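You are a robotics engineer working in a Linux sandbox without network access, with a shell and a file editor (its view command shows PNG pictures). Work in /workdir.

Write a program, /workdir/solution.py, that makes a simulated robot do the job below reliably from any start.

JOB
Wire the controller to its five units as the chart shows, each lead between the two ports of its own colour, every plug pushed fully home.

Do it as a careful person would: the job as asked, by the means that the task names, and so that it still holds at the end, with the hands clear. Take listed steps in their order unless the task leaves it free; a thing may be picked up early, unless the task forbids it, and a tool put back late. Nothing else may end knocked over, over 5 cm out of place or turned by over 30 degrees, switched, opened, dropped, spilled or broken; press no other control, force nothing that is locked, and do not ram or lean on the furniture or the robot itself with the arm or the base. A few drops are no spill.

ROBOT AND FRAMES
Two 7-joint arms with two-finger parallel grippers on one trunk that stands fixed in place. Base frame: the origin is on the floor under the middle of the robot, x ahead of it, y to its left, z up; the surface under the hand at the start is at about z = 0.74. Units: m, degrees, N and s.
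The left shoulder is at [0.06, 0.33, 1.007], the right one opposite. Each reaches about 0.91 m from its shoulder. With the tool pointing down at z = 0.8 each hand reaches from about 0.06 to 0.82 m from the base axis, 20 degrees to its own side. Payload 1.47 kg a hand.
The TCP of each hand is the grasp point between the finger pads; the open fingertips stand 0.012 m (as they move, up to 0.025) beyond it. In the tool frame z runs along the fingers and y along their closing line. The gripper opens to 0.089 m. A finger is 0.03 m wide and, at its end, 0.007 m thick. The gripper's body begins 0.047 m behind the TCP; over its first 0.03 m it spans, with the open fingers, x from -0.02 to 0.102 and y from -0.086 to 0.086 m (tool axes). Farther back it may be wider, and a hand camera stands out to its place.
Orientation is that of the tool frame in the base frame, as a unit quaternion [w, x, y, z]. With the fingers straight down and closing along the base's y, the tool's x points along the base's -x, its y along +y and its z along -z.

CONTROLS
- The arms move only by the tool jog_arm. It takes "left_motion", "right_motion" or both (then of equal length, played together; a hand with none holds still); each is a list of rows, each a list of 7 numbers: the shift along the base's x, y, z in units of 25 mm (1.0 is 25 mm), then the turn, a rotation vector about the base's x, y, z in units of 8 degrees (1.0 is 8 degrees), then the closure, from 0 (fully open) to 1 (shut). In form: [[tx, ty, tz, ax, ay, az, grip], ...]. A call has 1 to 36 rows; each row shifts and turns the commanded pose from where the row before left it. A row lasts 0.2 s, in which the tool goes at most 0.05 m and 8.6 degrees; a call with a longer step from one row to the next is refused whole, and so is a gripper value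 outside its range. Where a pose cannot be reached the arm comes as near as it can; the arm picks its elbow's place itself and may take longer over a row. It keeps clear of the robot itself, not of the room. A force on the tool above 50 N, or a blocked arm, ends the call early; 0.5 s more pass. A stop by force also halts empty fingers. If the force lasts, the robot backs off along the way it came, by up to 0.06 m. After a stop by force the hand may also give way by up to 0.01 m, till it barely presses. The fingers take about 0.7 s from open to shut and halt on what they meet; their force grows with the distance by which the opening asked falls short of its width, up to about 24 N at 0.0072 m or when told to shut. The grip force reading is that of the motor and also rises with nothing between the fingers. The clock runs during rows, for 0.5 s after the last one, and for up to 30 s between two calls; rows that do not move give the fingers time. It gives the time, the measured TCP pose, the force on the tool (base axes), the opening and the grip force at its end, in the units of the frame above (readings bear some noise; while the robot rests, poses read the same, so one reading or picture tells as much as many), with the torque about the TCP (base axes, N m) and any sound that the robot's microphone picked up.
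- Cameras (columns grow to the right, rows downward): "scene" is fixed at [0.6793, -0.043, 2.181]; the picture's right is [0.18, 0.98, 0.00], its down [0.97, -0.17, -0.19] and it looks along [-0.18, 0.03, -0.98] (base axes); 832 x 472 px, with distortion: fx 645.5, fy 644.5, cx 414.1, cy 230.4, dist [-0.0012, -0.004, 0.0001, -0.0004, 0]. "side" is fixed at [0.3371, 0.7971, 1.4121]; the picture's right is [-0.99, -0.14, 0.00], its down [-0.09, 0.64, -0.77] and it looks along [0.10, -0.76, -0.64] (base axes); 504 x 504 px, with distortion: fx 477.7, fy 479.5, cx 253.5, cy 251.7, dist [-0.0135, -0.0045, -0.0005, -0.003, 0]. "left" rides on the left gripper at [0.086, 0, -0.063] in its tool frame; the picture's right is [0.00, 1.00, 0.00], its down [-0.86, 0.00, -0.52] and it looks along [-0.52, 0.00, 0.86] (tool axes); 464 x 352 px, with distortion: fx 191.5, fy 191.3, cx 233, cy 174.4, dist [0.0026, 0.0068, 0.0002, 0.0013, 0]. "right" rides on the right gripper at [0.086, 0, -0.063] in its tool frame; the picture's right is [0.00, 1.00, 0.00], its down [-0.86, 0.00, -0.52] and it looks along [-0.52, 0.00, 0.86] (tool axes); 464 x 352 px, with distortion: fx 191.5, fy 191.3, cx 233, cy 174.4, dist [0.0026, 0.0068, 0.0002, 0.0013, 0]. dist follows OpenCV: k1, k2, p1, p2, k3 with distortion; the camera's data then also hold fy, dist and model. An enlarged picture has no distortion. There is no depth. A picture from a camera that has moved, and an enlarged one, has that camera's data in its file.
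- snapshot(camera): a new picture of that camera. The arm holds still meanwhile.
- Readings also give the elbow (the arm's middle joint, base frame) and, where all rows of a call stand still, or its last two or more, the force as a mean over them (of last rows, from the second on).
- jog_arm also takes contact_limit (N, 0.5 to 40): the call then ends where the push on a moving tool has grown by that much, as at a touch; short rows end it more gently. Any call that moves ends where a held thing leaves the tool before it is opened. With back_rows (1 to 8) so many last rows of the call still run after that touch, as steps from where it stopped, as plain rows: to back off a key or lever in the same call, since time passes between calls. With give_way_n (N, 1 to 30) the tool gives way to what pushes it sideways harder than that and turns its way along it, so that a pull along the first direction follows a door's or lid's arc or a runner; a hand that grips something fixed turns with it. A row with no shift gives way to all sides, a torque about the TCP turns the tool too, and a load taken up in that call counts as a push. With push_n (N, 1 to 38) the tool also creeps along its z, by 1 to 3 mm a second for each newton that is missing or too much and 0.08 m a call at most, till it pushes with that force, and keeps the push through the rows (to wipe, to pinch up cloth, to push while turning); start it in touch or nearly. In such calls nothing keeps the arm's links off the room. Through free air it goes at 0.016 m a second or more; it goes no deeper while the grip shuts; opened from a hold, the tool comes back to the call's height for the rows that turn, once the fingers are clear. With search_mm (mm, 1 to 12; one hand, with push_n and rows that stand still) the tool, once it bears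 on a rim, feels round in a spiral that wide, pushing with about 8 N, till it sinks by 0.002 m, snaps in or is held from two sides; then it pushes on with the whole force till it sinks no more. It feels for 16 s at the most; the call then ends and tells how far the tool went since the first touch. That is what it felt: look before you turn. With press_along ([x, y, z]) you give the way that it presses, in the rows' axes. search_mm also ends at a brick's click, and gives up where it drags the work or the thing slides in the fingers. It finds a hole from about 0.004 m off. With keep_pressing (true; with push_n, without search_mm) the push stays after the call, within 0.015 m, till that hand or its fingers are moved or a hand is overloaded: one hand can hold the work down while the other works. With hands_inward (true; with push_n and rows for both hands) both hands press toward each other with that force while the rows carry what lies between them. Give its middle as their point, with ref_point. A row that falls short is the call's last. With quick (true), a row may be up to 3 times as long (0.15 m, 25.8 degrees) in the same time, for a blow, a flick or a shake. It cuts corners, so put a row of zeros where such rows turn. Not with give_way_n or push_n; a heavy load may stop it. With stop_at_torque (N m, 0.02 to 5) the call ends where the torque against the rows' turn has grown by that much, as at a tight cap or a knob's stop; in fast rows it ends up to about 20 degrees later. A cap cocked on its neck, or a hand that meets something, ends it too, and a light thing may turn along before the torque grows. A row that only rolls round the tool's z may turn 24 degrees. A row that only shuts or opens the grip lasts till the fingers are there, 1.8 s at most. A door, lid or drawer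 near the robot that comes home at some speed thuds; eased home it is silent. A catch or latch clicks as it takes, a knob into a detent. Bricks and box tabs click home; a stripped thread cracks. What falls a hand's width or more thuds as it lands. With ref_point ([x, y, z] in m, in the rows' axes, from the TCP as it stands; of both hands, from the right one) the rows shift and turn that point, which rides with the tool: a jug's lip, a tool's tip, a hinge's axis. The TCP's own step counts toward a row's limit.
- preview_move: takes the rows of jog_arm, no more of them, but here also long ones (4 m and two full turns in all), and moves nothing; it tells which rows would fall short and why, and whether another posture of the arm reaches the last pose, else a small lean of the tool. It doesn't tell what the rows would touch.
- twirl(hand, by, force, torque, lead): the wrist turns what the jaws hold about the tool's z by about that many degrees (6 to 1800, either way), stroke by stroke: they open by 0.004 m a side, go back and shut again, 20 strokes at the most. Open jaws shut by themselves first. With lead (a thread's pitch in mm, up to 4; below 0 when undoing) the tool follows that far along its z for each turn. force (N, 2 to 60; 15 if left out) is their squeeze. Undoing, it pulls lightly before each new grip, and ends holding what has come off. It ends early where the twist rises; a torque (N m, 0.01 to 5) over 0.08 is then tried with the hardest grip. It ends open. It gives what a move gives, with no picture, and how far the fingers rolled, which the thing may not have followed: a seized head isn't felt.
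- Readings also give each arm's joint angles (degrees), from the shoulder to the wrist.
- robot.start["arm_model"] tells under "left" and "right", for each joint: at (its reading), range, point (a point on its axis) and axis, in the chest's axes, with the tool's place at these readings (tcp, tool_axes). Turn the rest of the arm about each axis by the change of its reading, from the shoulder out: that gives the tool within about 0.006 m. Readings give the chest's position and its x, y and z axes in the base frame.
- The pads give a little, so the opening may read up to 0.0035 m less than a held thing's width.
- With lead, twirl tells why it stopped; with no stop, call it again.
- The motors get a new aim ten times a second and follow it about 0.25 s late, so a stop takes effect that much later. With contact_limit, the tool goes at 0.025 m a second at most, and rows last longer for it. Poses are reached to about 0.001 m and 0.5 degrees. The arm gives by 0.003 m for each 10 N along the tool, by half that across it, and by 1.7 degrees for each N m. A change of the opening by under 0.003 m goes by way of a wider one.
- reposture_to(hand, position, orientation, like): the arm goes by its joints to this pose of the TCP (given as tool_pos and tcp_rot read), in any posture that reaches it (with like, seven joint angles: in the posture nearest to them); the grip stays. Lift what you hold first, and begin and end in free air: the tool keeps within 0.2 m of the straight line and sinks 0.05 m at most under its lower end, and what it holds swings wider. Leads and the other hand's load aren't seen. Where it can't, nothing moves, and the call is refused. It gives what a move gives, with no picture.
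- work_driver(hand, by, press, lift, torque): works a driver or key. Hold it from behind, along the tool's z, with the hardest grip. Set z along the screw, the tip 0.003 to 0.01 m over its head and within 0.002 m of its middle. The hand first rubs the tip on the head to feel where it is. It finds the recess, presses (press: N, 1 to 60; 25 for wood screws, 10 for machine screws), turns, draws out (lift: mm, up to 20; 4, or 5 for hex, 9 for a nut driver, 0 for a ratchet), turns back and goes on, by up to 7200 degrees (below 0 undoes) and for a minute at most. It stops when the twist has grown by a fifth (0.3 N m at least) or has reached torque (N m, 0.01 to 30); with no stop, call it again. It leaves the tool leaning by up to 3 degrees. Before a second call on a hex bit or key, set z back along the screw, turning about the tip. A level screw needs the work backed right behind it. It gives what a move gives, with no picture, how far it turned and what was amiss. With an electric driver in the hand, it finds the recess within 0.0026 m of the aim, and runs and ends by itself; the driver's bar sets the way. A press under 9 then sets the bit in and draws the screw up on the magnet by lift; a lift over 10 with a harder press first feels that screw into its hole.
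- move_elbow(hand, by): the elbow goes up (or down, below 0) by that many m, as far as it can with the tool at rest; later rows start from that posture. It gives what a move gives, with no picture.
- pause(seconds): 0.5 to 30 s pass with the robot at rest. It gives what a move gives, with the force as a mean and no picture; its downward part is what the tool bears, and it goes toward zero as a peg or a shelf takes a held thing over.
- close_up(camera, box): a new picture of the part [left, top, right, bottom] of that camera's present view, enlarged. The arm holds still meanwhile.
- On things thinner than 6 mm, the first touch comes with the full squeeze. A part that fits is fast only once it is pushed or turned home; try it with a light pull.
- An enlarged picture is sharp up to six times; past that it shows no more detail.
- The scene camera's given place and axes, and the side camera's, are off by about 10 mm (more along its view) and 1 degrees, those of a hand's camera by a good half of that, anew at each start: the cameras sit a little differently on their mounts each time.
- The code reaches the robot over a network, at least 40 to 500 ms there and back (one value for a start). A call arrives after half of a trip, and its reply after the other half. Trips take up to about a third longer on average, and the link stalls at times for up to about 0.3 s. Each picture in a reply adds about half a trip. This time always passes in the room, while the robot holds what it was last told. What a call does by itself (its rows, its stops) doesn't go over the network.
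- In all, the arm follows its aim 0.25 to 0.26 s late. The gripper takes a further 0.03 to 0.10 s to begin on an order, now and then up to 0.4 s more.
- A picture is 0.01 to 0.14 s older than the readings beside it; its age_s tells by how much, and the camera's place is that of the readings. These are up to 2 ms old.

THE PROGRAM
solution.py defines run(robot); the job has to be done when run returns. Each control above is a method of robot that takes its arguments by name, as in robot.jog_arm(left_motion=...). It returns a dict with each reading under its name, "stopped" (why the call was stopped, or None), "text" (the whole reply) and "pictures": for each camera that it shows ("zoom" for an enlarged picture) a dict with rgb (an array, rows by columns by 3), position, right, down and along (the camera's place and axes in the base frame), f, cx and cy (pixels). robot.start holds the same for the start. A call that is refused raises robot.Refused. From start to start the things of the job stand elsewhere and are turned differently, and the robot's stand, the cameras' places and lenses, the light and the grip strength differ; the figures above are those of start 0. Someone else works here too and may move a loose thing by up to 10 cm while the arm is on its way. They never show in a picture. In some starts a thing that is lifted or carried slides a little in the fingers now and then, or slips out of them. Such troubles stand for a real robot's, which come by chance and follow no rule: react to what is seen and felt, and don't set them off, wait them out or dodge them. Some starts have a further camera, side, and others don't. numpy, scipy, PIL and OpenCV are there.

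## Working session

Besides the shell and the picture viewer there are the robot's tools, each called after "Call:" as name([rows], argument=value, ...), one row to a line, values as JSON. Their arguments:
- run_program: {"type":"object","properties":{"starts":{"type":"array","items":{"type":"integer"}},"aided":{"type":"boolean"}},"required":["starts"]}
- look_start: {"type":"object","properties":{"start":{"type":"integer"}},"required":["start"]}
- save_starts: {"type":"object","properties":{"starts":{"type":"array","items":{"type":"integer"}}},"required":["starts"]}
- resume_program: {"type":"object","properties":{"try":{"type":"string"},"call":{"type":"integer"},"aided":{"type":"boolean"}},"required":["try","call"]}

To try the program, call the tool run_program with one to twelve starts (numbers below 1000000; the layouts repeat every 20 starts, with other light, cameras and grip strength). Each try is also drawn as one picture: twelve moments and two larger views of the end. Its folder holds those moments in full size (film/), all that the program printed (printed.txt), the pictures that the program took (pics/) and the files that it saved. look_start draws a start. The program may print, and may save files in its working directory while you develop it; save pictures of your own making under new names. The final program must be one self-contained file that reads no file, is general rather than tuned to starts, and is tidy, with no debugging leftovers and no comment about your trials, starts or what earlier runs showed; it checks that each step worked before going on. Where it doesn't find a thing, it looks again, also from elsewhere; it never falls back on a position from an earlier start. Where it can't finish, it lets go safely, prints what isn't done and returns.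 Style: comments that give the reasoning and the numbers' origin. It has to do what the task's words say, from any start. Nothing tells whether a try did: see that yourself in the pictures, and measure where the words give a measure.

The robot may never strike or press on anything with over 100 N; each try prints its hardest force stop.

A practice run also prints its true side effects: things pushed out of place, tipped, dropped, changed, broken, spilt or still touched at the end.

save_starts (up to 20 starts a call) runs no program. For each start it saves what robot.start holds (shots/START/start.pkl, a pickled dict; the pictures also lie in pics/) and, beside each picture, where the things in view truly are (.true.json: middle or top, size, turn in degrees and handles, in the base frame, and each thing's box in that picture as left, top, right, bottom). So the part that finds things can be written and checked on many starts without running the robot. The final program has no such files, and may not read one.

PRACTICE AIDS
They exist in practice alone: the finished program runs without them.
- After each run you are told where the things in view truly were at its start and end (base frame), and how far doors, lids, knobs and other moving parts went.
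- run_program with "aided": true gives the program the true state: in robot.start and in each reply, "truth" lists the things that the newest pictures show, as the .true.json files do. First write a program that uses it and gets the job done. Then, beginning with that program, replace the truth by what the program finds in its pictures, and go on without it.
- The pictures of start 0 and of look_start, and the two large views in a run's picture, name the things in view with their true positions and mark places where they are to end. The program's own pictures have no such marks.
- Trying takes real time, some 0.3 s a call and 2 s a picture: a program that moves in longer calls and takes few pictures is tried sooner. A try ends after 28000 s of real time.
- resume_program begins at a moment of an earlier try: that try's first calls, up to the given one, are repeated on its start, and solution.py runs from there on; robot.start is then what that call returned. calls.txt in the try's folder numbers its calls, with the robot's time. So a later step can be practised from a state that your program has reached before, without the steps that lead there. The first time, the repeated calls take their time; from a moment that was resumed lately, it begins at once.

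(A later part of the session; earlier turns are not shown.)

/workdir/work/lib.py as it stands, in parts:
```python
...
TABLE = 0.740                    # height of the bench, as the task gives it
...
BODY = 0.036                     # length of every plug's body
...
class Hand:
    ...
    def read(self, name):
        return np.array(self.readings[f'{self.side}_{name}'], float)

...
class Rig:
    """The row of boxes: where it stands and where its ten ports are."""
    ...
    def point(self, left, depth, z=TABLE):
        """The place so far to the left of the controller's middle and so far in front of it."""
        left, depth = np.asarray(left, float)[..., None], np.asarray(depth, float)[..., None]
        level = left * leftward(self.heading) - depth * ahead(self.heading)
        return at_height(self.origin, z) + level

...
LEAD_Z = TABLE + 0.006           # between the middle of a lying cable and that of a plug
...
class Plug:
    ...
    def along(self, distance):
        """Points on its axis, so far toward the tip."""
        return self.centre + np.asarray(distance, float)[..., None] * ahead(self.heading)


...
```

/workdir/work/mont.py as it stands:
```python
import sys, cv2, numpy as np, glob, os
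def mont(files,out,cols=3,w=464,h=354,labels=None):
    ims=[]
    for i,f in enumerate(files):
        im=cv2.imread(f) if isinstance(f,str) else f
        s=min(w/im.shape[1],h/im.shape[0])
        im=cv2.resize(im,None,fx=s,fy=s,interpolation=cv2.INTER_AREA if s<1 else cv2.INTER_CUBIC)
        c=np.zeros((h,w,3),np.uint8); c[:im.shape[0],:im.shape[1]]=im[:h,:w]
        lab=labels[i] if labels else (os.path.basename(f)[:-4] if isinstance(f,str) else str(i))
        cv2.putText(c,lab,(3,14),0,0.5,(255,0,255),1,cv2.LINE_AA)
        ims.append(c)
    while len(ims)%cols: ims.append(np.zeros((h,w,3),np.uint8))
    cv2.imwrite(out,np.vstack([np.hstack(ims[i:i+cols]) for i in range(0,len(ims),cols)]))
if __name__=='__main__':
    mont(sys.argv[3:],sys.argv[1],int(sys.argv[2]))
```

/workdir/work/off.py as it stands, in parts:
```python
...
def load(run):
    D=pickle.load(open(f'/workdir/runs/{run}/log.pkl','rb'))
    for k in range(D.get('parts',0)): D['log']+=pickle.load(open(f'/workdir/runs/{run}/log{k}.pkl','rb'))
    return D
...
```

```bash
cd /workdir/work; grep -n "STOPPED\|TOWED\|POP" ../runs/025_start59/dev.txt ../runs/025_start69/dev.txt ../runs/025_start71/dev.txt | cut -c1-220; cat t_dump.py t_show.py t_tow.py
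```

```text
../runs/025_start59/dev.txt:15:[120 t=238.2] TOWED [ 0.3591 -0.2363  0.7465] 24 [-0.0456 -0.0205  0.    ] [ 0.3136 -0.2574  0.87  ]
../runs/025_start59/dev.txt:74:[367 t=771.5] TOWED [0.4912 0.3392 0.7469] -2 [-0.05   0.002  0.   ] [0.4415 0.3408 0.8701]
../runs/025_start59/dev.txt:111:[516 t=1083.5] TOWED [0.4652 0.1489 0.7479] -55 [-0.029   0.0407  0.    ] [0.4378 0.189  0.8703]
../runs/025_start59/dev.txt:149:[661 t=1393.5] TOWED [0.4769 0.1987 0.7469] 5 [-0.0492  0.0087  0.    ] [0.4369 0.2075 0.8708]
../runs/025_start59/dev.txt:150:[661 t=1395.0] STOPPED look_over stopped in row 3 (left hand): the force on the tool passed its limit at 58 N (the readings are from after the stop); the commanded pose is now the measured
../runs/025_start59/dev.txt:158:[696 t=1472.2] TOWED [0.4746 0.2137 0.7468] 75 [-0.0128 -0.0483  0.    ] [0.4616 0.1654 0.8706]
../runs/025_start59/dev.txt:192:[831 t=1757.8] TOWED [ 0.468  -0.0221  0.7466] -5 [-0.0498  0.0042  0.    ] [ 0.4189 -0.0169  0.8696]
../runs/025_start69/dev.txt:12:[95 t=168.5] TOWED [0.4151 0.3192 0.7469] 27 [-0.0444 -0.023   0.    ] [0.3704 0.2961 0.8702]
../runs/025_start69/dev.txt:39:[218 t=421.7] STOPPED plug_in stopped in row 10 (left hand): it sank and bears again, or is held from two sides; the commanded pose is now the measured one
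../runs/025_start69/dev.txt:42:[226 t=451.4] STOPPED plug_in stopped in row 10 (left hand): it sank and bears again, or is held from two sides; the commanded pose is now the measured one
../runs/025_start69/dev.txt:69:[328 t=659.9] TOWED [ 0.4089 -0.1426  0.7465] -7 [-0.0496  0.006   0.    ] [ 0.3584 -0.1355  0.8701]
../runs/025_start69/dev.txt:105:[483 t=970.0] TOWED [0.4168 0.3618 0.7469] 8 [-0.0495 -0.007   0.    ] [0.3685 0.3554 0.8725]
../runs/025_start69/dev.txt:130:[621 t=1247.6] TOWED [0.4295 0.1438 0.747 ] 14 [-0.05    0.0005  0.    ] [0.3855 0.1466 0.8703]
../runs/025_start69/dev.txt:131:[621 t=1249.7] STOPPED look_over stopped in row 4 (left hand): the force on the tool passed its limit at 80 N (the readings are from after the stop); the commanded pose is now the measured
../runs/025_start69/dev.txt:132:[622 t=1251.1] STOPPED look_over stopped (left hand): the force on the tool passed its limit at 69 N (the readings are from after the stop); the commanded pose is now the measured one
../runs/025_start69/dev.txt:133:[622 t=1251.1] POP look_over
../runs/025_start69/dev.txt:140:[645 t=1298.2] TOWED [0.49   0.1248 0.746 ] 10 [-0.0493 -0.0086  0.    ] [0.4908 0.1216 0.8699]
../runs/025_start69/dev.txt:160:[722 t=1438.2] TOWED [0.4687 0.1236 0.746 ] 4 [-0.0499 -0.0034  0.    ] [0.4303 0.1218 0.8686]
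../runs/025_start69/dev.txt:167:[746 t=1490.2] TOWED [0.5025 0.1177 0.746 ] 5 [-0.0498 -0.0046  0.    ] [0.5034 0.1191 0.8707]
../runs/025_start69/dev.txt:186:[833 t=1670.5] TOWED [ 0.4338 -0.296   0.7465] -4 [-0.0499  0.0034  0.    ] [ 0.3844 -0.2928  0.8695]
../runs/025_start69/dev.txt:212:[940 t=1883.2] TOWED [ 0.3458 -0.1359  0.746 ] -39 [-0.0297  0.0402  0.    ] [ 0.315  -0.0952  0.8695]
../runs/025_start71/dev.txt:30:[186 t=383.5] STOPPED plug_in stopped in row 10 (left hand): it sank and bears again, or is held from two sides; the commanded pose is now the measured one
../runs/025_start71/dev.txt:42:[226 t=468.4] TOWED [ 0.4089 -0.2524  0.7465] -29 [-0.0486  0.0117  0.    ] [ 0.4092 -0.2531  0.87  ]
../runs/025_start71/dev.txt:76:[350 t=736.0] STOPPED carry stopped in row 3 (left hand): the arm was blocked; the commanded pose is now the measured one
../runs/025_start71/dev.txt:84:[372 t=778.1] STOPPED carry stopped in row 5 (right hand): the held thing left the tool; the commanded pose is now the measured one
../runs/025_start71/dev.txt:94:[410 t=854.1] TOWED [ 0.4244 -0.011   0.746 ] 15 [-0.0484 -0.0127  0.    ] [ 0.3762 -0.0237  0.8702]
../runs/025_start71/dev.txt:99:[427 t=889.1] TOWED [ 0.4152 -0.0109  0.746 ] 20 [-0.009  -0.0492  0.    ] [ 0.4067 -0.0601  0.871 ]
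../runs/025_start71/dev.txt:104:[442 t=922.2] TOWED [ 0.4163 -0.0245  0.746 ] 26 [-0.016  -0.0474  0.    ] [ 0.4006 -0.0709  0.87  ]
../runs/025_start71/dev.txt:109:[457 t=956.0] TOWED [ 0.4054 -0.0346  0.746 ] 35 [-0.0323 -0.0382  0.    ] [ 0.3735 -0.0721  0.8708]
../runs/025_start71/dev.txt:116:[475 t=992.7] TOWED [ 0.4375 -0.21    0.746 ] -7 [-0.0497  0.0057  0.    ] [ 0.3884 -0.2049  0.8696]
../runs/025_start71/dev.txt:143:[608 t=1267.0] TOWED [0.487  0.0931 0.747 ] 14 [-0.0254 -0.0431  0.    ] [0.4601 0.0498 0.8694]
../runs/025_start71/dev.txt:156:[645 t=1345.8] TOWED [0.3839 0.0284 0.746 ] -14 [-0.0481 -0.0137  0.    ] [0.3355 0.0137 0.8702]
../runs/025_start71/dev.txt:164:[665 t=1388.5] STOPPED lay_down stopped in row 4 (right hand): the held thing left the tool; the commanded pose is now the measured one
../runs/025_start71/dev.txt:189:[773 t=1604.0] TOWED [ 0.4551 -0.3552  0.746 ] 14 [-0.0486 -0.0118  0.    ] [ 0.4071 -0.3673  0.8707]
../runs/025_start71/dev.txt:230:[924 t=1900.8] TOWED [ 0.3682 -0.3155  0.7465] 68 [-0.0187 -0.0464  0.    ] [ 0.35   -0.3623  0.8699]
from off import *
D=load(sys.argv[1]); a,b=int(sys.argv[2]),int(sys.argv[3])
for i,e in enumerate(D['log'][a:b],a):
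    if e['call']!='jog_arm': print(i,e['call'],e['tag']); continue
    s='left' if 'left_motion' in e['kw'] else 'right'; m=e['kw'][s+'_motion']
    print(i,e['tag'],s[0],np.array(e[s+'_tool_pos']),np.array(e[s+'_ft_force']),np.array(e[s+'_moment']),e[s+'_width'],len(m),round(m[0][6],2),e['kw'].get('contact_limit'),str(e.get('stopped'))[:70],e.get('heard'))
from off import *
ims=[]
for spec in sys.argv[1:]:
    run,a,b,mode=spec.split(':'); D=load(run)
    for i,e in enumerate(D['log'][int(a):int(b)],int(a)):
        if e['call']!='close_up': continue
        p=pic(e); y,z=p['position'][1:]; hi=z>1.1
        if hi and p['f']>450: continue
        k='N' if not hi else 'L' if y>0.2 else 'R' if y<-0.2 else 'M'
        if k not in mode: continue
        im=cv2.resize(p['rgb'][::-1,::-1,::-1],(400,304),interpolation=cv2.INTER_AREA); im=np.ascontiguousarray(np.uint8(255*(im/255)**0.7)); cv2.putText(im,f'{run} {i} {e["tag"]}',(3,14),0,0.45,(255,255,255),1); ims.append(im)
ims=ims[:20]
while len(ims)%4: ims.append(ims[0]*0)
cv2.imwrite('m.png',np.vstack([np.hstack(ims[k:k+4]) for k in range(0,len(ims),4)]))
from replay import *
import re
cases=[('018_start59',425),('019_start52',555),('019_start52',651),('019_start52',800),('019_start59',400),('018_start57',448),('023_start67',628)]
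for run in ('023_start62','023_start66','023_start67','023_start68','023_start76','023_start78'):
    last=None
    for l in open(f'/workdir/runs/{run}/dev.txt'):
        if ' STEP ' in l: last=int(l[1:l.index(' ')])
        if 'TOWED' in l: cases.append((run,last))
cases+=[('023_start62',140),('023_start62',120),('023_start62',710)]
ims=[]
for run,i in cases:
    D=load(run); sv=[s for s in surveys(D) if s[0]<i][-1]; job,leads=job_at(D,sv); rig=job.rig
    l=[l for l in open(f'/workdir/runs/{run}/dev.txt') if l.startswith(f'[{i} ') and 'STEP' in l][-1]
    m=re.match(r"\[(\d+) t=.*\] STEP (\w+) \('(\w+)', '\(([-\d.]+),([-\d.]+),(-?\d+)\)'",l)
    c=m[2]; at=rig.point(float(m[4]),float(m[5]),LEAD_Z)
    if c not in leads: print('unseen',run,i); continue
    plug=min(leads[c].plugs,key=lambda p:np.linalg.norm(p.centre-at))
    p,h,pull=plan_towing(rig,leads,c,plug)
    v=job.nearest_view(plug.centre).view; im=np.uint8(255*(bgr(v)/255)**0.7); s=3
    im=cv2.resize(im,None,fx=s,fy=s,interpolation=cv2.INTER_CUBIC)
    P=lambda x: tuple(int(q) for q in v.project(x)*s)
    cv2.arrowedLine(im,P(p),P(p+pull),(255,0,255),2); cv2.line(im,P(p-0.02*leftward(h)),P(p+0.02*leftward(h)),(0,0,0),2); cv2.circle(im,P(plug.centre),4,(255,255,255),-1)
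    im=cv2.getRectSubPix(im,(560,520),tuple(float(q) for q in P(p))); im=np.ascontiguousarray(cv2.resize(im[::-1,::-1],(320,297),interpolation=cv2.INTER_AREA))
    cv2.putText(im,f'{run} {i} {c} {under_cable(leads,c,plug)}',(3,290),0,0.45,(255,255,255),1); ims.append(im)
while len(ims)%5: ims.append(ims[0]*0)
cv2.imwrite('m.png',np.vstack([np.hstack(ims[k:k+5]) for k in range(0,len(ims),5)]))
```

```bash
cd /workdir/work; python3 t_dump.py 025_start59 650 664 | cut -c1-200; echo; python3 t_dump.py 025_start69 610 626 | cut -c1-200; echo;  python3 t_dump.py 025_start69 710 724 | cut -c1-200; echo; python3 t_dump.py 025_start71 335 376 | cut -c1-200
```

```text
650 release l [0.524 0.199 0.873] [-0.4  0.2 -0.2] [ 0.07 -0.01 -0.02] 0.0614 2 0.3 None None None
651 tow l [0.477 0.199 0.869] [0.7 0.1 0.4] [-0.01  0.    0.  ] 0.0614 3 0.3 None None None
652 tow l [0.477 0.198 0.87 ] [-1.4 -0.1  0. ] [ 0.02 -0.04  0.02] 0.0275 2 0.69 None None None
653 tow l [0.477 0.2   0.787] [-0.9  0.1  0.4] [ 0.   -0.01 -0.01] 0.0275 6 0.69 6 None None
654 tow l [0.477 0.198 0.766] [-0.3 -0.3 -0.9] [0.01 0.01 0.03] 0.0275 7 0.69 6 None None
655 tow l [0.477 0.199 0.766] [-0.7  0.1 -1.6] [0.01 0.01 0.04] 0.0275 2 0.69 None None None
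656 tow l [0.476 0.199 0.766] [ 0.1  0.1 -0.4] [-0.04 -0.02 -0.03] 0.0027 2 1.0 None None None
657 tow l [0.477 0.199 0.769] [-0.5  0.5 -0.1] [0.03 0.   0.01] 0.0027 2 1.0 None None None
658 tow l [0.432 0.206 0.771] [ 0.5 -0.1  0.2] [-0.02  0.   -0.02] 0.0027 14 1.0 5 stopped in row 14 (left hand): the force on the tool changed by as muc None
659 release l [0.433 0.206 0.771] [0.8 1.2 0.9] [ 0.02 -0.04 -0.01] 0.0247 2 0.72 None None None
660 release l [0.437 0.207 0.871] [14.  -0.8 -7. ] [ 0.09 -0.39  0.14] 0.0247 7 0.72 None None None
661 look_over l [0.462 0.231 0.914] [ 9.4 -5.1 -7.2] [-0.42 -0.3  -0.24] 0.0744 8 0.0 None stopped in row 3 (left hand): the force on the tool passed its limit a None
662 reposture_to look_over
663 close_up look_over

610 release l [0.473 0.157 0.873] [-0.7  0.1  0.2] [-0.03 -0.03  0.01] 0.062 2 0.3 None None None
611 tow l [0.429 0.144 0.869] [ 0.1 -0.5 -0.7] [-0.02 -0.01  0.  ] 0.062 3 0.3 None None None
612 tow l [0.429 0.144 0.87 ] [ 0.5 -0.7 -0.7] [-0.03  0.    0.01] 0.0281 2 0.69 None None None
613 tow l [0.43  0.142 0.786] [0.9 0.7 0. ] [ 0.   -0.01  0.02] 0.0281 6 0.69 6 None None
614 tow l [0.43  0.143 0.766] [ 0.5  0.5 -0.2] [-0.02  0.01 -0.02] 0.0281 6 0.69 6 None None
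615 tow l [0.43  0.144 0.766] [ 0.5 -0.1 -0.2] [ 0.03 -0.01  0.  ] 0.0281 2 0.69 None None None
616 tow l [0.43  0.144 0.766] [-0.5  0.4  0.6] [ 0.04 -0.01 -0.01] 0.0028 2 1.0 None None None
617 tow l [0.43  0.145 0.768] [-0.3 -0.7  0.1] [ 0.   -0.04 -0.04] 0.0028 2 1.0 None None None
618 tow l [0.382 0.145 0.769] [ 3.9 -0.5  1.4] [ 0.   -0.08  0.06] 0.0028 14 1.0 5 None None
619 release l [0.381 0.146 0.768] [3.4 1.7 0.6] [ 0.03 -0.04  0.03] 0.0253 2 0.72 None None None
620 release l [0.386 0.147 0.87 ] [15.1  1.6 -8.1] [ 0.16 -0.46  0.17] 0.0246 7 0.72 None None None
621 look_over l [0.414 0.179 0.928] [ 13.7  -8.2 -13.6] [-0.57 -0.43 -0.25] 0.0759 8 0.0 None stopped in row 4 (left hand): the force on the tool passed its limit a None
622 reposture_to look_over
623 look_over l [0.455 0.289 1.1  ] [ 0.2  0.9 -0.7] [-0.01  0.03 -0.01] 0.0888 6 0.0 None None None
624 close_up look_over
625 close_up look_over

710 tow l [0.47  0.125 0.87 ] [ 0.6 -0.5 -0.2] [0.04 0.   0.01] 0.0367 17 0.59 None None None
711 tow l [0.47  0.125 0.87 ] [-0.6  0.2  0.4] [0.   0.02 0.02] 0.0277 2 0.69 None None None
712 tow l [0.468 0.121 0.788] [0.9 0.  1.3] [-0.02  0.02  0.  ] 0.0277 6 0.69 6 None None
713 tow l [0.47  0.125 0.769] [2.1 1.5 5.5] [-0.07 -0.03  0.02] 0.0277 7 0.69 6 None None
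714 tow l [0.47  0.124 0.768] [2.8 0.4 7.7] [-0.14 -0.04  0.05] 0.0277 2 0.69 None None None
715 tow l [0.47  0.124 0.768] [4.5 0.4 8.4] [-0.15 -0.03  0.08] 0.0278 2 0.69 None None None
716 tow l [0.469 0.121 0.767] [ 6.7 -0.6 10.8] [-0.22 -0.07  0.11] 0.0284 2 0.69 None None None
717 tow l [0.469 0.12  0.768] [ 5.1 -3.3 10.7] [-0.1  -0.04  0.11] 0.0002 2 1.0 None None None
718 tow l [0.468 0.121 0.768] [ 4.2 -2.6  5.9] [-0.15 -0.05  0.05] 0.0002 2 1.0 None None None
719 tow l [0.43  0.121 0.764] [-2.2  0.2  3.9] [-0.02 -0.01  0.03] 0.0002 14 1.0 5 stopped in row 10 (left hand): the force on the tool changed by as muc None
720 release l [0.43  0.121 0.765] [0.3 1.8 2.9] [-0.03 -0.04  0.05] 0.0248 2 0.72 None None None
721 release l [0.43  0.122 0.869] [-0.3 -0.3 -0.3] [0.   0.01 0.01] 0.0248 7 0.72 None None None
722 look_over l [0.452 0.289 1.098] [-0.2  0.8 -0.1] [ 0.01 -0.01  0.01] 0.0889 9 0.0 None None None
723 close_up look_over

335 close_up look_over
336 close_up look_over
337 look_over r [ 0.487 -0.058  1.099] [0.3 0.4 1.4] [-0.03  0.   -0.01] 0.0888 9 0.0 None None None
338 close_up look_over
339 wire r [ 0.5   -0.359  1.099] [-0.6 -0.2  0.6] [-0.01  0.    0.02] 0.0888 9 0.0 None None None
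340 take l [0.543 0.025 0.87 ] [-0.2 -0.7 -0.5] [ 0.03 -0.03  0.02] 0.0619 9 0.3 None None None
341 close_up take
342 grip l [0.543 0.025 0.87 ] [ 0.2 -0.2  0.5] [0.   0.03 0.02] 0.029 2 0.67 None None None
343 grip l [0.541 0.024 0.792] [0.2 0.2 0. ] [ 0.    0.   -0.01] 0.029 6 0.67 6 None None
344 grip l [0.541 0.024 0.77 ] [-1.3  0.1  0.4] [-0.01  0.02 -0.03] 0.029 7 0.67 6 None None
345 grip l [0.541 0.025 0.77 ] [ 1.  -0.1  0.7] [-0.02  0.01  0.01] 0.0173 2 1.0 None None None
346 close_up examine
347 carry l [0.541 0.024 0.854] [-0.1 -0.4 -1.5] [-0.05  0.07  0.01] 0.0169 6 1.0 None None None
348 carry l [ 0.498 -0.029  0.842] [ 21.6  23.4 -17.1] [ 0.24 -0.11 -0.03] 0.0169 7 1.0 None None None
349 move_elbow carry
350 carry l [ 0.502 -0.023  0.842] [ 7.9  8.2 -7.1] [0.1  0.   0.02] 0.0169 3 1.0 None stopped in row 3 (left hand): the arm was blocked; the commanded pose  None
351 carry l [ 0.504 -0.02   0.851] [ 11.2  10.8 -12.7] [0.1  0.   0.04] 0.0169 2 1.0 None None None
352 carry l [0.532 0.011 0.864] [-0.7  0.5  0.3] [-0.05  0.01 -0.01] 0.0169 5 1.0 None None None
353 move_elbow carry
354 carry l [0.539 0.024 0.855] [-0.9  0.7 -0.3] [-0.01  0.    0.01] 0.0171 2 1.0 None None None
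355 carry l [0.54  0.023 0.783] [-0.3 -0.4  0.3] [-0.02 -0.01  0.03] 0.0169 6 1.0 None None None
356 lay_down l [0.539 0.025 0.772] [0.2 1.3 1.1] [ 0.04 -0.01 -0.01] 0.0169 4 1.0 4 None None
357 release l [0.539 0.025 0.772] [-0.1  0.6 -0.1] [0.02 0.01 0.02] 0.0291 2 0.68 None None None
358 release l [0.539 0.023 0.869] [ 0.6 -0.1 -0.1] [ 0.   -0.03  0.02] 0.0291 7 0.68 None None None
359 look_over l [0.501 0.241 1.1  ] [ 0.4 -0.7  0.9] [-0.01  0.04  0.01] 0.0889 9 0.0 None None None
360 close_up look_over
361 close_up look_over
362 look_over r [ 0.488 -0.058  1.099] [-0.1  0.   0.2] [ 0.03  0.01 -0.02] 0.0888 9 0.0 None None None
363 close_up look_over
364 take r [0.541 0.024 0.87 ] [ 0.2 -0.3 -0.3] [-0.02  0.02  0.02] 0.0622 8 0.3 None None None
365 close_up take
366 grip r [0.541 0.025 0.869] [ 0.5 -0.2 -0.1] [-0.05  0.05 -0.03] 0.0289 2 0.67 None None None
367 grip r [0.538 0.026 0.793] [-2.1  0.8 -0.2] [0.02 0.02 0.03] 0.0293 6 0.67 6 None None
368 grip r [0.54  0.026 0.77 ] [ 0.2 -0.3  1.7] [-0.03 -0.03 -0.01] 0.0293 7 0.67 6 None None
369 grip r [0.54  0.026 0.77 ] [-1.1  0.6 -0.3] [ 0.   -0.01  0.03] 0.0173 2 1.0 None None None
370 close_up examine
371 carry r [0.541 0.025 0.852] [ 1.8  1.8 -6.8] [ 0.06  0.01 -0.01] 0.0032 6 1.0 None None None
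372 carry r [ 0.501 -0.006  0.859] [-1.   0.5  0.4] [ 0.01 -0.03 -0.01] 0.0 16 1.0 None stopped in row 5 (right hand): the held thing left the tool; the comma None
373 release r [ 0.501 -0.006  0.86 ] [ 0.5  0.  -0.3] [-0.01  0.01  0.03] 0.0246 2 0.72 None None None
374 release r [ 0.501 -0.006  0.87 ] [ 0.   0.2 -0.5] [0.02 0.   0.02] 0.0246 2 0.72 None None None
375 look_over r [ 0.502 -0.359  1.099] [0.4 0.3 0.5] [-0.02 -0.02  0.03] 0.0889 12 0.0 None None None
```

```bash
cd /workdir/work; python3 t_show.py 025_start59:600:720:LN 025_start69:580:660:LN; ls -la m.png
```

```text
-rw-r--r-- 1 agent agent 2744539 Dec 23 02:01 m.png
```

View /workdir/work/m.png

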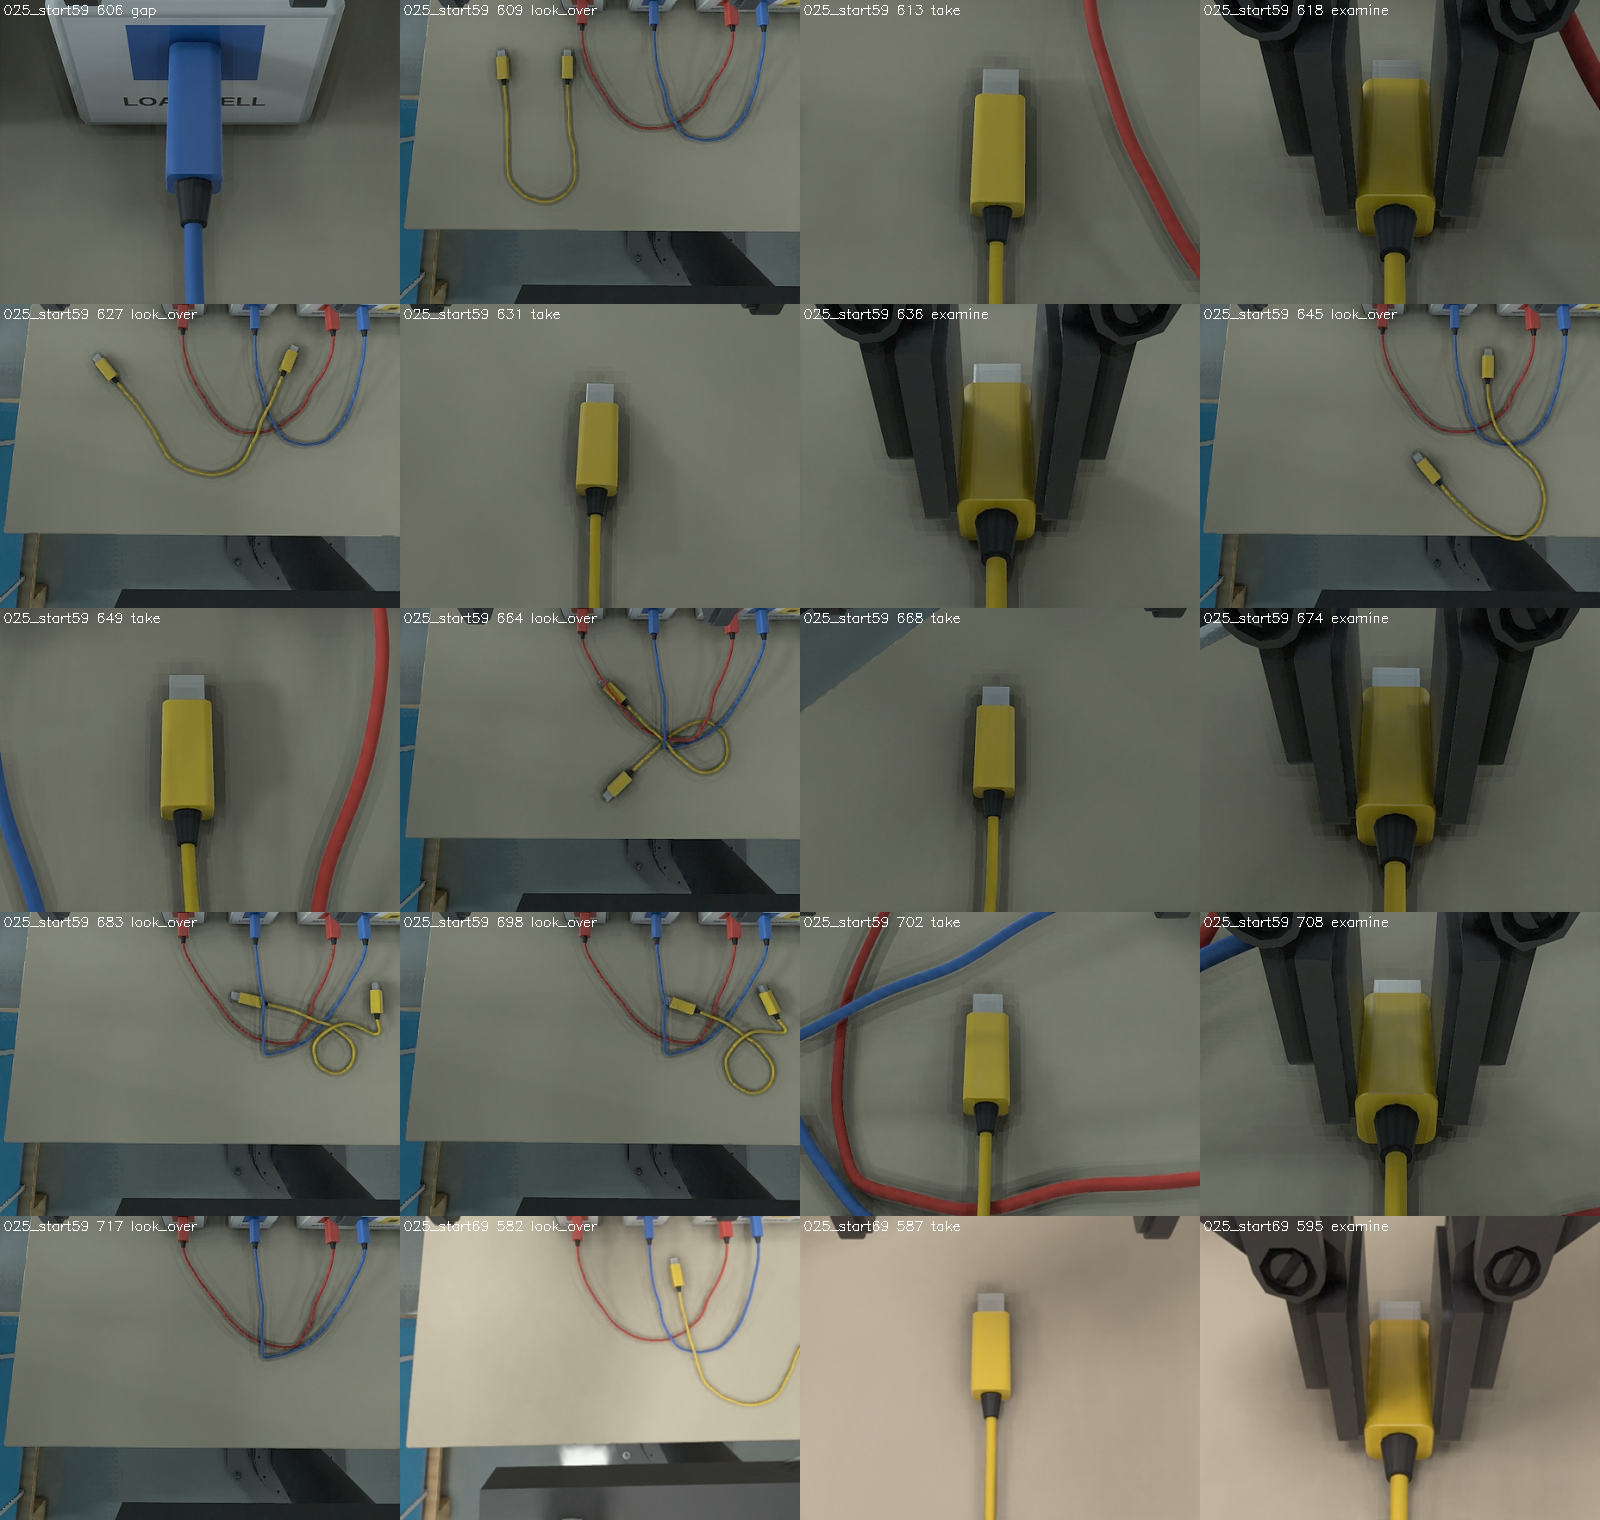

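```bash
cd /workdir/work; sed -n 120,260p ../src/p4_leads.py; cat replay.py | head -60; cat t_f2.py | head -40
```

```text
    weight = np.maximum(fits - fits.max() + 0.06, 0) * (abs(turns) < 30)
    weight *= np.hypot(xs - steps[36 + i], ys - steps[36 + j]) < 0.008
    turn, x, y = (np.average(values, weights=weight) for values in (turns, xs, ys))
    return float(fits.max()), Plug(grid[size, size] + [x, y, 0], wrap(headings[k] + turn))


def find_plugs(colours, colour, rig):
    """All that looks like a loose plug of one colour in a view, as (score, plug)."""
    grid = rig.point(np.arange(-0.66, 0.66, 0.002)[:, None], np.arange(-0.2, 0.35, 0.002), LEAD_Z)
    paint = colours.at(colour, grid)
    beside_rig = abs(rig.left(grid)) > max(abs(rig.left(port.centre)) for port in rig.ports) + 0.05
    paint *= (rig.depth(grid) > 0.003) | beside_rig
    # Only a body fills most of a 14 mm disc; a cable fills half of it at the most.
    filled = cv2.filter2D(paint, -1, disc(3) / disc(3).sum())
    spots = [grid[patch] for patch in patches(filled > 0.68)]
    # A body covers some 140 cells, so a much larger patch is something else.
    spots = sorted((spot for spot in spots if len(spot) < 500), key=len)[-5:]
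    return [match_plug(colours, colour, spot.mean(0), 0.016) for spot in spots]


class Lead:
    """Two plugs and a cable, as one line of points from tip to tip with a radius each."""

    def __init__(self, colour, plugs, cable):
        self.colour, self.plugs = colour, plugs
        kind = KINDS[colour]
        stations = np.arange(-BODY / 2 - BOOT, BODY / 2 + kind.tip, 0.002)
        radii = np.where(abs(stations) <= BODY / 2, kind.width / 2, 0.004)
        cable = resample(cable)
        self.line = np.vstack([plugs[0].along(stations)[::-1], cable, plugs[1].along(stations)])
        self.radius = np.r_[radii[::-1], np.full(len(cable), CABLE_WIDTH / 2), radii]
        self.is_cable = self.radius == CABLE_WIDTH / 2
        self.covers = []         # (colour, point) wherever another lead lies on this one

    @property
    def wired(self):
        return all(plug.port for plug in self.plugs)

    def clearance(self, points):
        """Level distance of each point from this lead's surface, and the nearest station."""
        distance, station = cKDTree(self.line[:, :2]).query(points[..., :2])
        return distance - self.radius[station], station

    def tangents(self):
        """Level unit vectors along the line."""
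        tangents = np.gradient(ndimage.gaussian_filter1d(self.line[:, :2], 2, axis=0), axis=0)
        return tangents / np.linalg.norm(tangents, axis=1, keepdims=True)

    def on_left(self, points):
        """Which points lie to the left of the line, seen from the first plug toward the second."""
        nearest = self.clearance(points)[1]
        way, offset = self.tangents()[nearest], points - self.line[nearest]
        return way[..., 0] * offset[..., 1] > way[..., 1] * offset[..., 0]


def trace_lead(colours, colour, plugs):
    """The smooth line of a cable's length from one plug's boot to the other's that keeps
    best to its colour. The best few hundred lines are grown together, step by step."""
    first, second = plugs
    step = 0.008
    turns = np.radians([0, 3, -3, 7, -7, 12, -12, 19, -19, 28, -28])   # down to a 16 mm radius
    start, goal = (plug.along(-BODY / 2 - BOOT) for plug in (first, second))
    view = colours.view
    score = cv2.GaussianBlur(colours.score[colour], (0, 0), 1.0)
    points, angles = start[None], np.radians([first.heading + 180])
    costs, history, best = np.zeros(1), [], (np.inf, None, None)
    for count in range(1, round(1.12 * CABLE / step)):
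        parents = np.repeat(np.arange(len(points)), len(turns))
        turn = np.tile(turns, len(points))
        angles = angles[parents] + turn
        strides = step * np.stack([np.cos(angles), np.sin(angles), 0 * angles], -1)
        points = points[parents] + strides
        # From a port the cable comes down to the bench within about 0.13 m.
        points[:, 2] = LEAD_Z + max(
            (plug.centre[2] - LEAD_Z) * (1 + math.cos(math.pi * min(max(run, 0) / 0.13, 1))) / 2
            for plug, run in ((first, count * step), (second, CABLE - count * step)))
        seen = np.nan_to_num(view.sample(score, np.array([points, points - strides / 2])), nan=0.4)
        # A step off the colour costs 1, the sharpest bend 0.3. A line falls behind once it has
        # too little cable left to get to the goal, and of lines that have merged one is kept.
        costs = costs[parents] + 1 - seen.mean(0) + 1.2 * turn ** 2
        gaps = np.linalg.norm((points - goal)[:, :2], axis=1)
        ranks = costs + 300 * np.maximum(gaps - (1.1 * CABLE - count * step), 0)
        order = np.argsort(ranks)
        cells = np.round(np.c_[points[order, :2] / 0.003, angles[order] / 0.15])
        keep = order[np.sort(np.unique(cells, axis=0, return_index=True)[1])[:400]]
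        points, angles, costs = points[keep], angles[keep], costs[keep]
        history.append((points, parents[keep]))
        # A line may end here if it meets the other boot, in line with it and at full length.
        totals = (costs + 400 * gaps[keep] + 40 * abs(count * step - CABLE)
                  + 3 * (1 - np.cos(angles - math.radians(second.heading))))
        if totals.min() < best[0]:
            best = totals.min(), count, totals.argmin()
    line, index = [], best[2]
    for points, parents in history[best[1] - 1::-1]:
        line.append(points[index])
        index = parents[index]
    return Lead(colour, plugs, np.array([start, *line[:0:-1], goal]))


def contacts(first, second):
    """The stretches where two leads cross or touch, as pairs of arrays of stations."""
    gap, nearest = second.clearance(first.line)
    found = [np.flatnonzero(patch) for patch in patches(gap - first.radius < 0.003)]
    return [(own, np.arange(nearest[own].min(), nearest[own].max() + 1)) for own in found]


def hidden_places(colours, lead, stations, other):
    """Where a lead vanishes round about these stations, as (share that still shows, point)."""
    stations = np.arange(max(stations[0] - 5, 0), min(stations[-1] + 6, len(lead.line)))
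    line = lead.line[stations]
    normals = lead.tangents()[stations] @ np.array([[0, 1, 0], [-1, 0, 0]])
    across = line[:, None] + np.arange(-0.007, 0.007, 0.00025)[:, None] * normals[:, None]
    shown = colours.at(lead.colour, across, unseen=1).sum(1) * 0.00025 / CABLE_WIDTH
    # A plug's boot and tip have no colour to go by. It is taken to lie beneath whatever runs
    # across it, unless that vanishes outright. The boot's end is known to some millimetres.
    plug = ~ndimage.binary_erosion(lead.is_cable, iterations=3)[stations]
    shown[plug] = np.where(other.clearance(line[plug])[0] < 0, 0.3, 1)
    return [(shown[patch].min(), line[patch].mean(0)) for patch in patches(shown < 0.4)]


def is_new(point, found):
    """Crossings lie three cable widths apart at least; a nearer one is the same seen twice."""
    return all(np.linalg.norm(point - known) > 3 * CABLE_WIDTH for _, known in found)


def crossings(colours, leads, stretches):
    """The crossings in one stretch of contact, as (the lower lead's index, point).

    A cable that passes beneath another one vanishes, while the upper one keeps at least half
    of its width. Two that are twisted round each other vanish in turn."""
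    places = [(shown, k, point) for k in (0, 1)
              for shown, point in hidden_places(colours, leads[k], stretches[k], leads[1 - k])]
    found = []
    for _, k, point in sorted(places, key=lambda place: place[0]):
        if is_new(point, found):
            found.append((k, point))
    # A lead that leaves on the side it came from has not crossed once: that was a shadow.
    before, after = leads[1].on_left(leads[0].line[stretches[0][[0, -1]]])
    return [] if len(found) == 1 and before == after else found


import sys; sys.path.insert(0,'/workdir/work')
from off import *
import lib
S0=pickle.load(open('/workdir/shots/0/start.pkl','rb'))
class R: start=S0; Refused=KeyError
def surveys(D):
    """[(three look_over entries, following find_covers entries)]"""
    out=[]; cur=None
    for i,e in enumerate(D['log']):
        if e['call']!='close_up': continue
        if e['tag']=='look_over':
            if cur is None or len(cur[1])==3: cur=[i,[],[]]; out.append(cur)
            cur[1].append(e)
        elif e['tag']=='find_covers': cur[2].append(e)
    return out
def job_at(D,sv,least=CLEAR_PLUG):
    job=Job(R); job.rig=rig=getrig(D)
    rec=[s for s in D['surveys'] if s[0]>sv[0]][0][1]
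    for c,(line,plugs) in (rec or {}).items():
        for centre,h,p in plugs:
            if p: job.filled.add(min(rig.pair(c),key=lambda q:np.linalg.norm(q.centre-centre)))
    zooms=[view(D,e) for e in sv[2]]
    class Fake:
        def __init__(s,v): s.v=v
        def travel(s,*a): pass
        def look(s,points,margin=0):
            c=[z for z in zooms if np.linalg.norm(z.position-s.v.position)<0.03]
            if not c: job.used.append(s.v); return s.v
            z=min(c,key=lambda z:np.linalg.norm(z.project(np.mean(points,0))-z.size/2)/z.f)
            if not z.shows(np.mean(points,0)): z=s.v
            job.used.append(z); return z
    job.used=[]
    job.lookouts=[(Fake(v),(0,0),read_colours(v,rig)) for v in (view(D,e) for e in sv[1])]
    leads={}
    for colour in KINDS:
        plugs=job.choose_plugs(colour,least)
        if len(plugs)==2: leads[colour]=trace_lead(job.nearest_view((plugs[0].centre+plugs[1].centre)/2),colour,plugs)
    return job,leads
from off import *
import collections
V=collections.defaultdict(list)
for d in sorted(glob.glob('/workdir/runs/02[35]_start*'))+sorted(glob.glob('/workdir/runs/019_start*')):
    run=d.split('/')[-1]; L=load(run)['log']
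    for i,e in enumerate(L):
        if e['call']!='jog_arm': continue
        s='left' if 'left_motion' in e['kw'] else 'right'; f=np.linalg.norm(e[s+'_ft_force']); z=e[s+'_tool_pos'][2]
        if e['tag']=='release' and z>0.86: V['rise'].append((f,run,i))
        if e['tag']=='carry': V['lift' if L[i-1]['tag']!='carry' else 'over' if L[i-2]['tag']!='carry' else 'down'].append((f,run,i))
for k,v in V.items():
    v.sort(reverse=True); print(k,len(v),np.percentile([x[0] for x in v],[50,90,99]),[(round(float(f),1),r[2:3]+r[9:],i) for f,r,i in v[:12]])
```

```bash
cd /workdir/work; cat > t_uc.py <<'E'
from off import *
import re
rows=[]
for d in sorted(glob.glob('/workdir/runs/02[235]_start*'))+sorted(glob.glob('/workdir/runs/01[89]_start*')):
    run=d.split('/')[-1]
    try: D=pickle.load(open(d+'/log.pkl','rb'))
    except Exception: continue
    st=D['rig']; rig=Rig(); rig.origin=np.array(st['origin']); rig.heading=st['heading']
    L=open(d+'/dev.txt').read().split('\n')
    idx=[k for k,l in enumerate(L) if ' STEP ' in l]
    for k,nx in zip(idx,idx[1:]+[len(L)]):
        m=re.match(r"\[(\d+) t=.*\] STEP (\w+) \('(\w+)', '\(([-\d.]+),([-\d.]+),(-?\d+)\)'",L[k])
        if not m: continue
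        i=int(m[1]); c=m[2]; sv=[s for s in D['surveys'] if s[0]<=i][-1][1]
        if not sv or c not in sv: continue
        plug=Plug(rig.point(float(m[4]),float(m[5]),LEAD_Z),rig.heading+float(m[6]))
        g=plug.along(np.linspace(-BODY/2,BODY/3,7)); best=(1,0)
        for o,(line,plugs) in sv.items():
            if o==c or not any(p[2] for p in plugs): continue
            dist,s=cKDTree(line[:,:2]).query(g[:,:2]); j=dist.argmin()
            if dist[j]-0.002<best[0]: best=(dist[j]-0.002,line[s[j],2]-TABLE)
        tr=[l.split('] ',1)[1][:60] for l in L[k:nx] if 'TROUBLE' in l or 'POP' in l or 'BAIT' in l][:2]
        if best[0]<0.022: rows.append((round(best[0]*1e3,1),round(best[1]*1e3),run,i,c,tr))
        else: rows.append(None)
print(len(rows))
for r in sorted(r for r in rows if r): print(*r)
E
python3 t_uc.py
```

```text
1242
-1.6 6 018_start59 436 red []
-1.4 6 025_start207 251 green []
-1.1 6 025_start69 928 grey []
-0.7 6 025_start71 447 grey []
-0.7 6 025_start77 319 blue []
-0.7 16 025_start59 686 yellow []
-0.6 33 025_start207 375 red []
-0.6 40 025_start71 364 grey ['TROUBLE in carry the right hand was stopped: stopped in row ', 'TROUBLE in lay_down the right hand was stopped: stopped in r']
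-0.4 6 025_start52 570 green []
-0.3 39 019_start52 651 green []
-0.2 6 025_start113 553 red []
0.0 6 018_start59 425 red ['TROUBLE in grip the hand could not get down to the red plug', 'TROUBLE in take the hand could not get down to the red plug']
-0.0 6 025_start74 649 blue []
0.1 6 019_start59 400 red []
0.2 6 025_start70 151 blue []
0.2 15 025_start71 415 grey []
0.6 34 025_start71 339 grey ['TROUBLE in carry the left hand was stopped: stopped in row 3', 'TROUBLE in lay_down the left hand was stopped: stopped in ro']
1.1 12 019_start52 555 grey []
1.4 23 025_start71 399 grey []
2.9 28 025_start74 318 green []
4.2 9 025_start71 432 grey []
4.4 29 025_start71 635 yellow []
7.8 7 025_start113 838 grey []
9.2 6 025_start70 492 blue []
9.5 6 023_start67 628 blue []
9.8 6 025_start70 510 blue []
9.9 6 025_start69 729 yellow ['TROUBLE in grip the hand could not get down to the yellow pl', 'TROUBLE in take the hand could not get down to the yellow pl']
10.2 6 025_start69 699 yellow ['TROUBLE in grip the hand could not get down to the yellow pl', 'TROUBLE in take the hand could not get down to the yellow pl']
10.8 23 025_start71 803 yellow []
11.1 6 023_start67 688 blue []
11.3 9 025_start59 393 red []
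11.5 6 022_start79 520 red []
12.1 20 018_start59 455 red []
13.1 40 025_start71 321 grey ['TROUBLE in carry a plug slipped out of the fingers', 'TROUBLE in lay_down a plug slipped out of the fingers']
13.4 6 025_start75 227 yellow []
14.5 38 018_start57 448 blue []
14.7 6 022_start66 641 blue []
14.9 7 025_start75 514 grey []
15.0 6 018_start46 530 blue []
15.3 6 025_start77 430 blue []
15.5 6 023_start62 710 blue []
15.5 6 023_start66 656 blue []
15.9 6 019_start46 608 blue []
15.9 36 025_start77 645 blue []
16.0 6 025_start52 586 green []
16.1 6 025_start59 744 yellow ['TROUBLE in plug_in the yellow plug sits too badly in the fin']
16.5 28 025_start71 613 yellow ['TROUBLE in carry a plug slipped out of the fingers', 'TROUBLE in plug_in a plug slipped out of the fingers']
18.1 6 023_start68 685 blue []
18.4 42 023_start67 503 yellow ['TROUBLE in grip the hand could not get down to the yellow pl', 'TROUBLE in take the hand could not get down to the yellow pl']
18.6 6 025_start207 269 green []
18.6 7 023_start78 566 yellow []
18.8 6 018_start47 528 blue []
19.2 21 025_start59 545 blue []
22.0 6 023_start68 624 blue []
```

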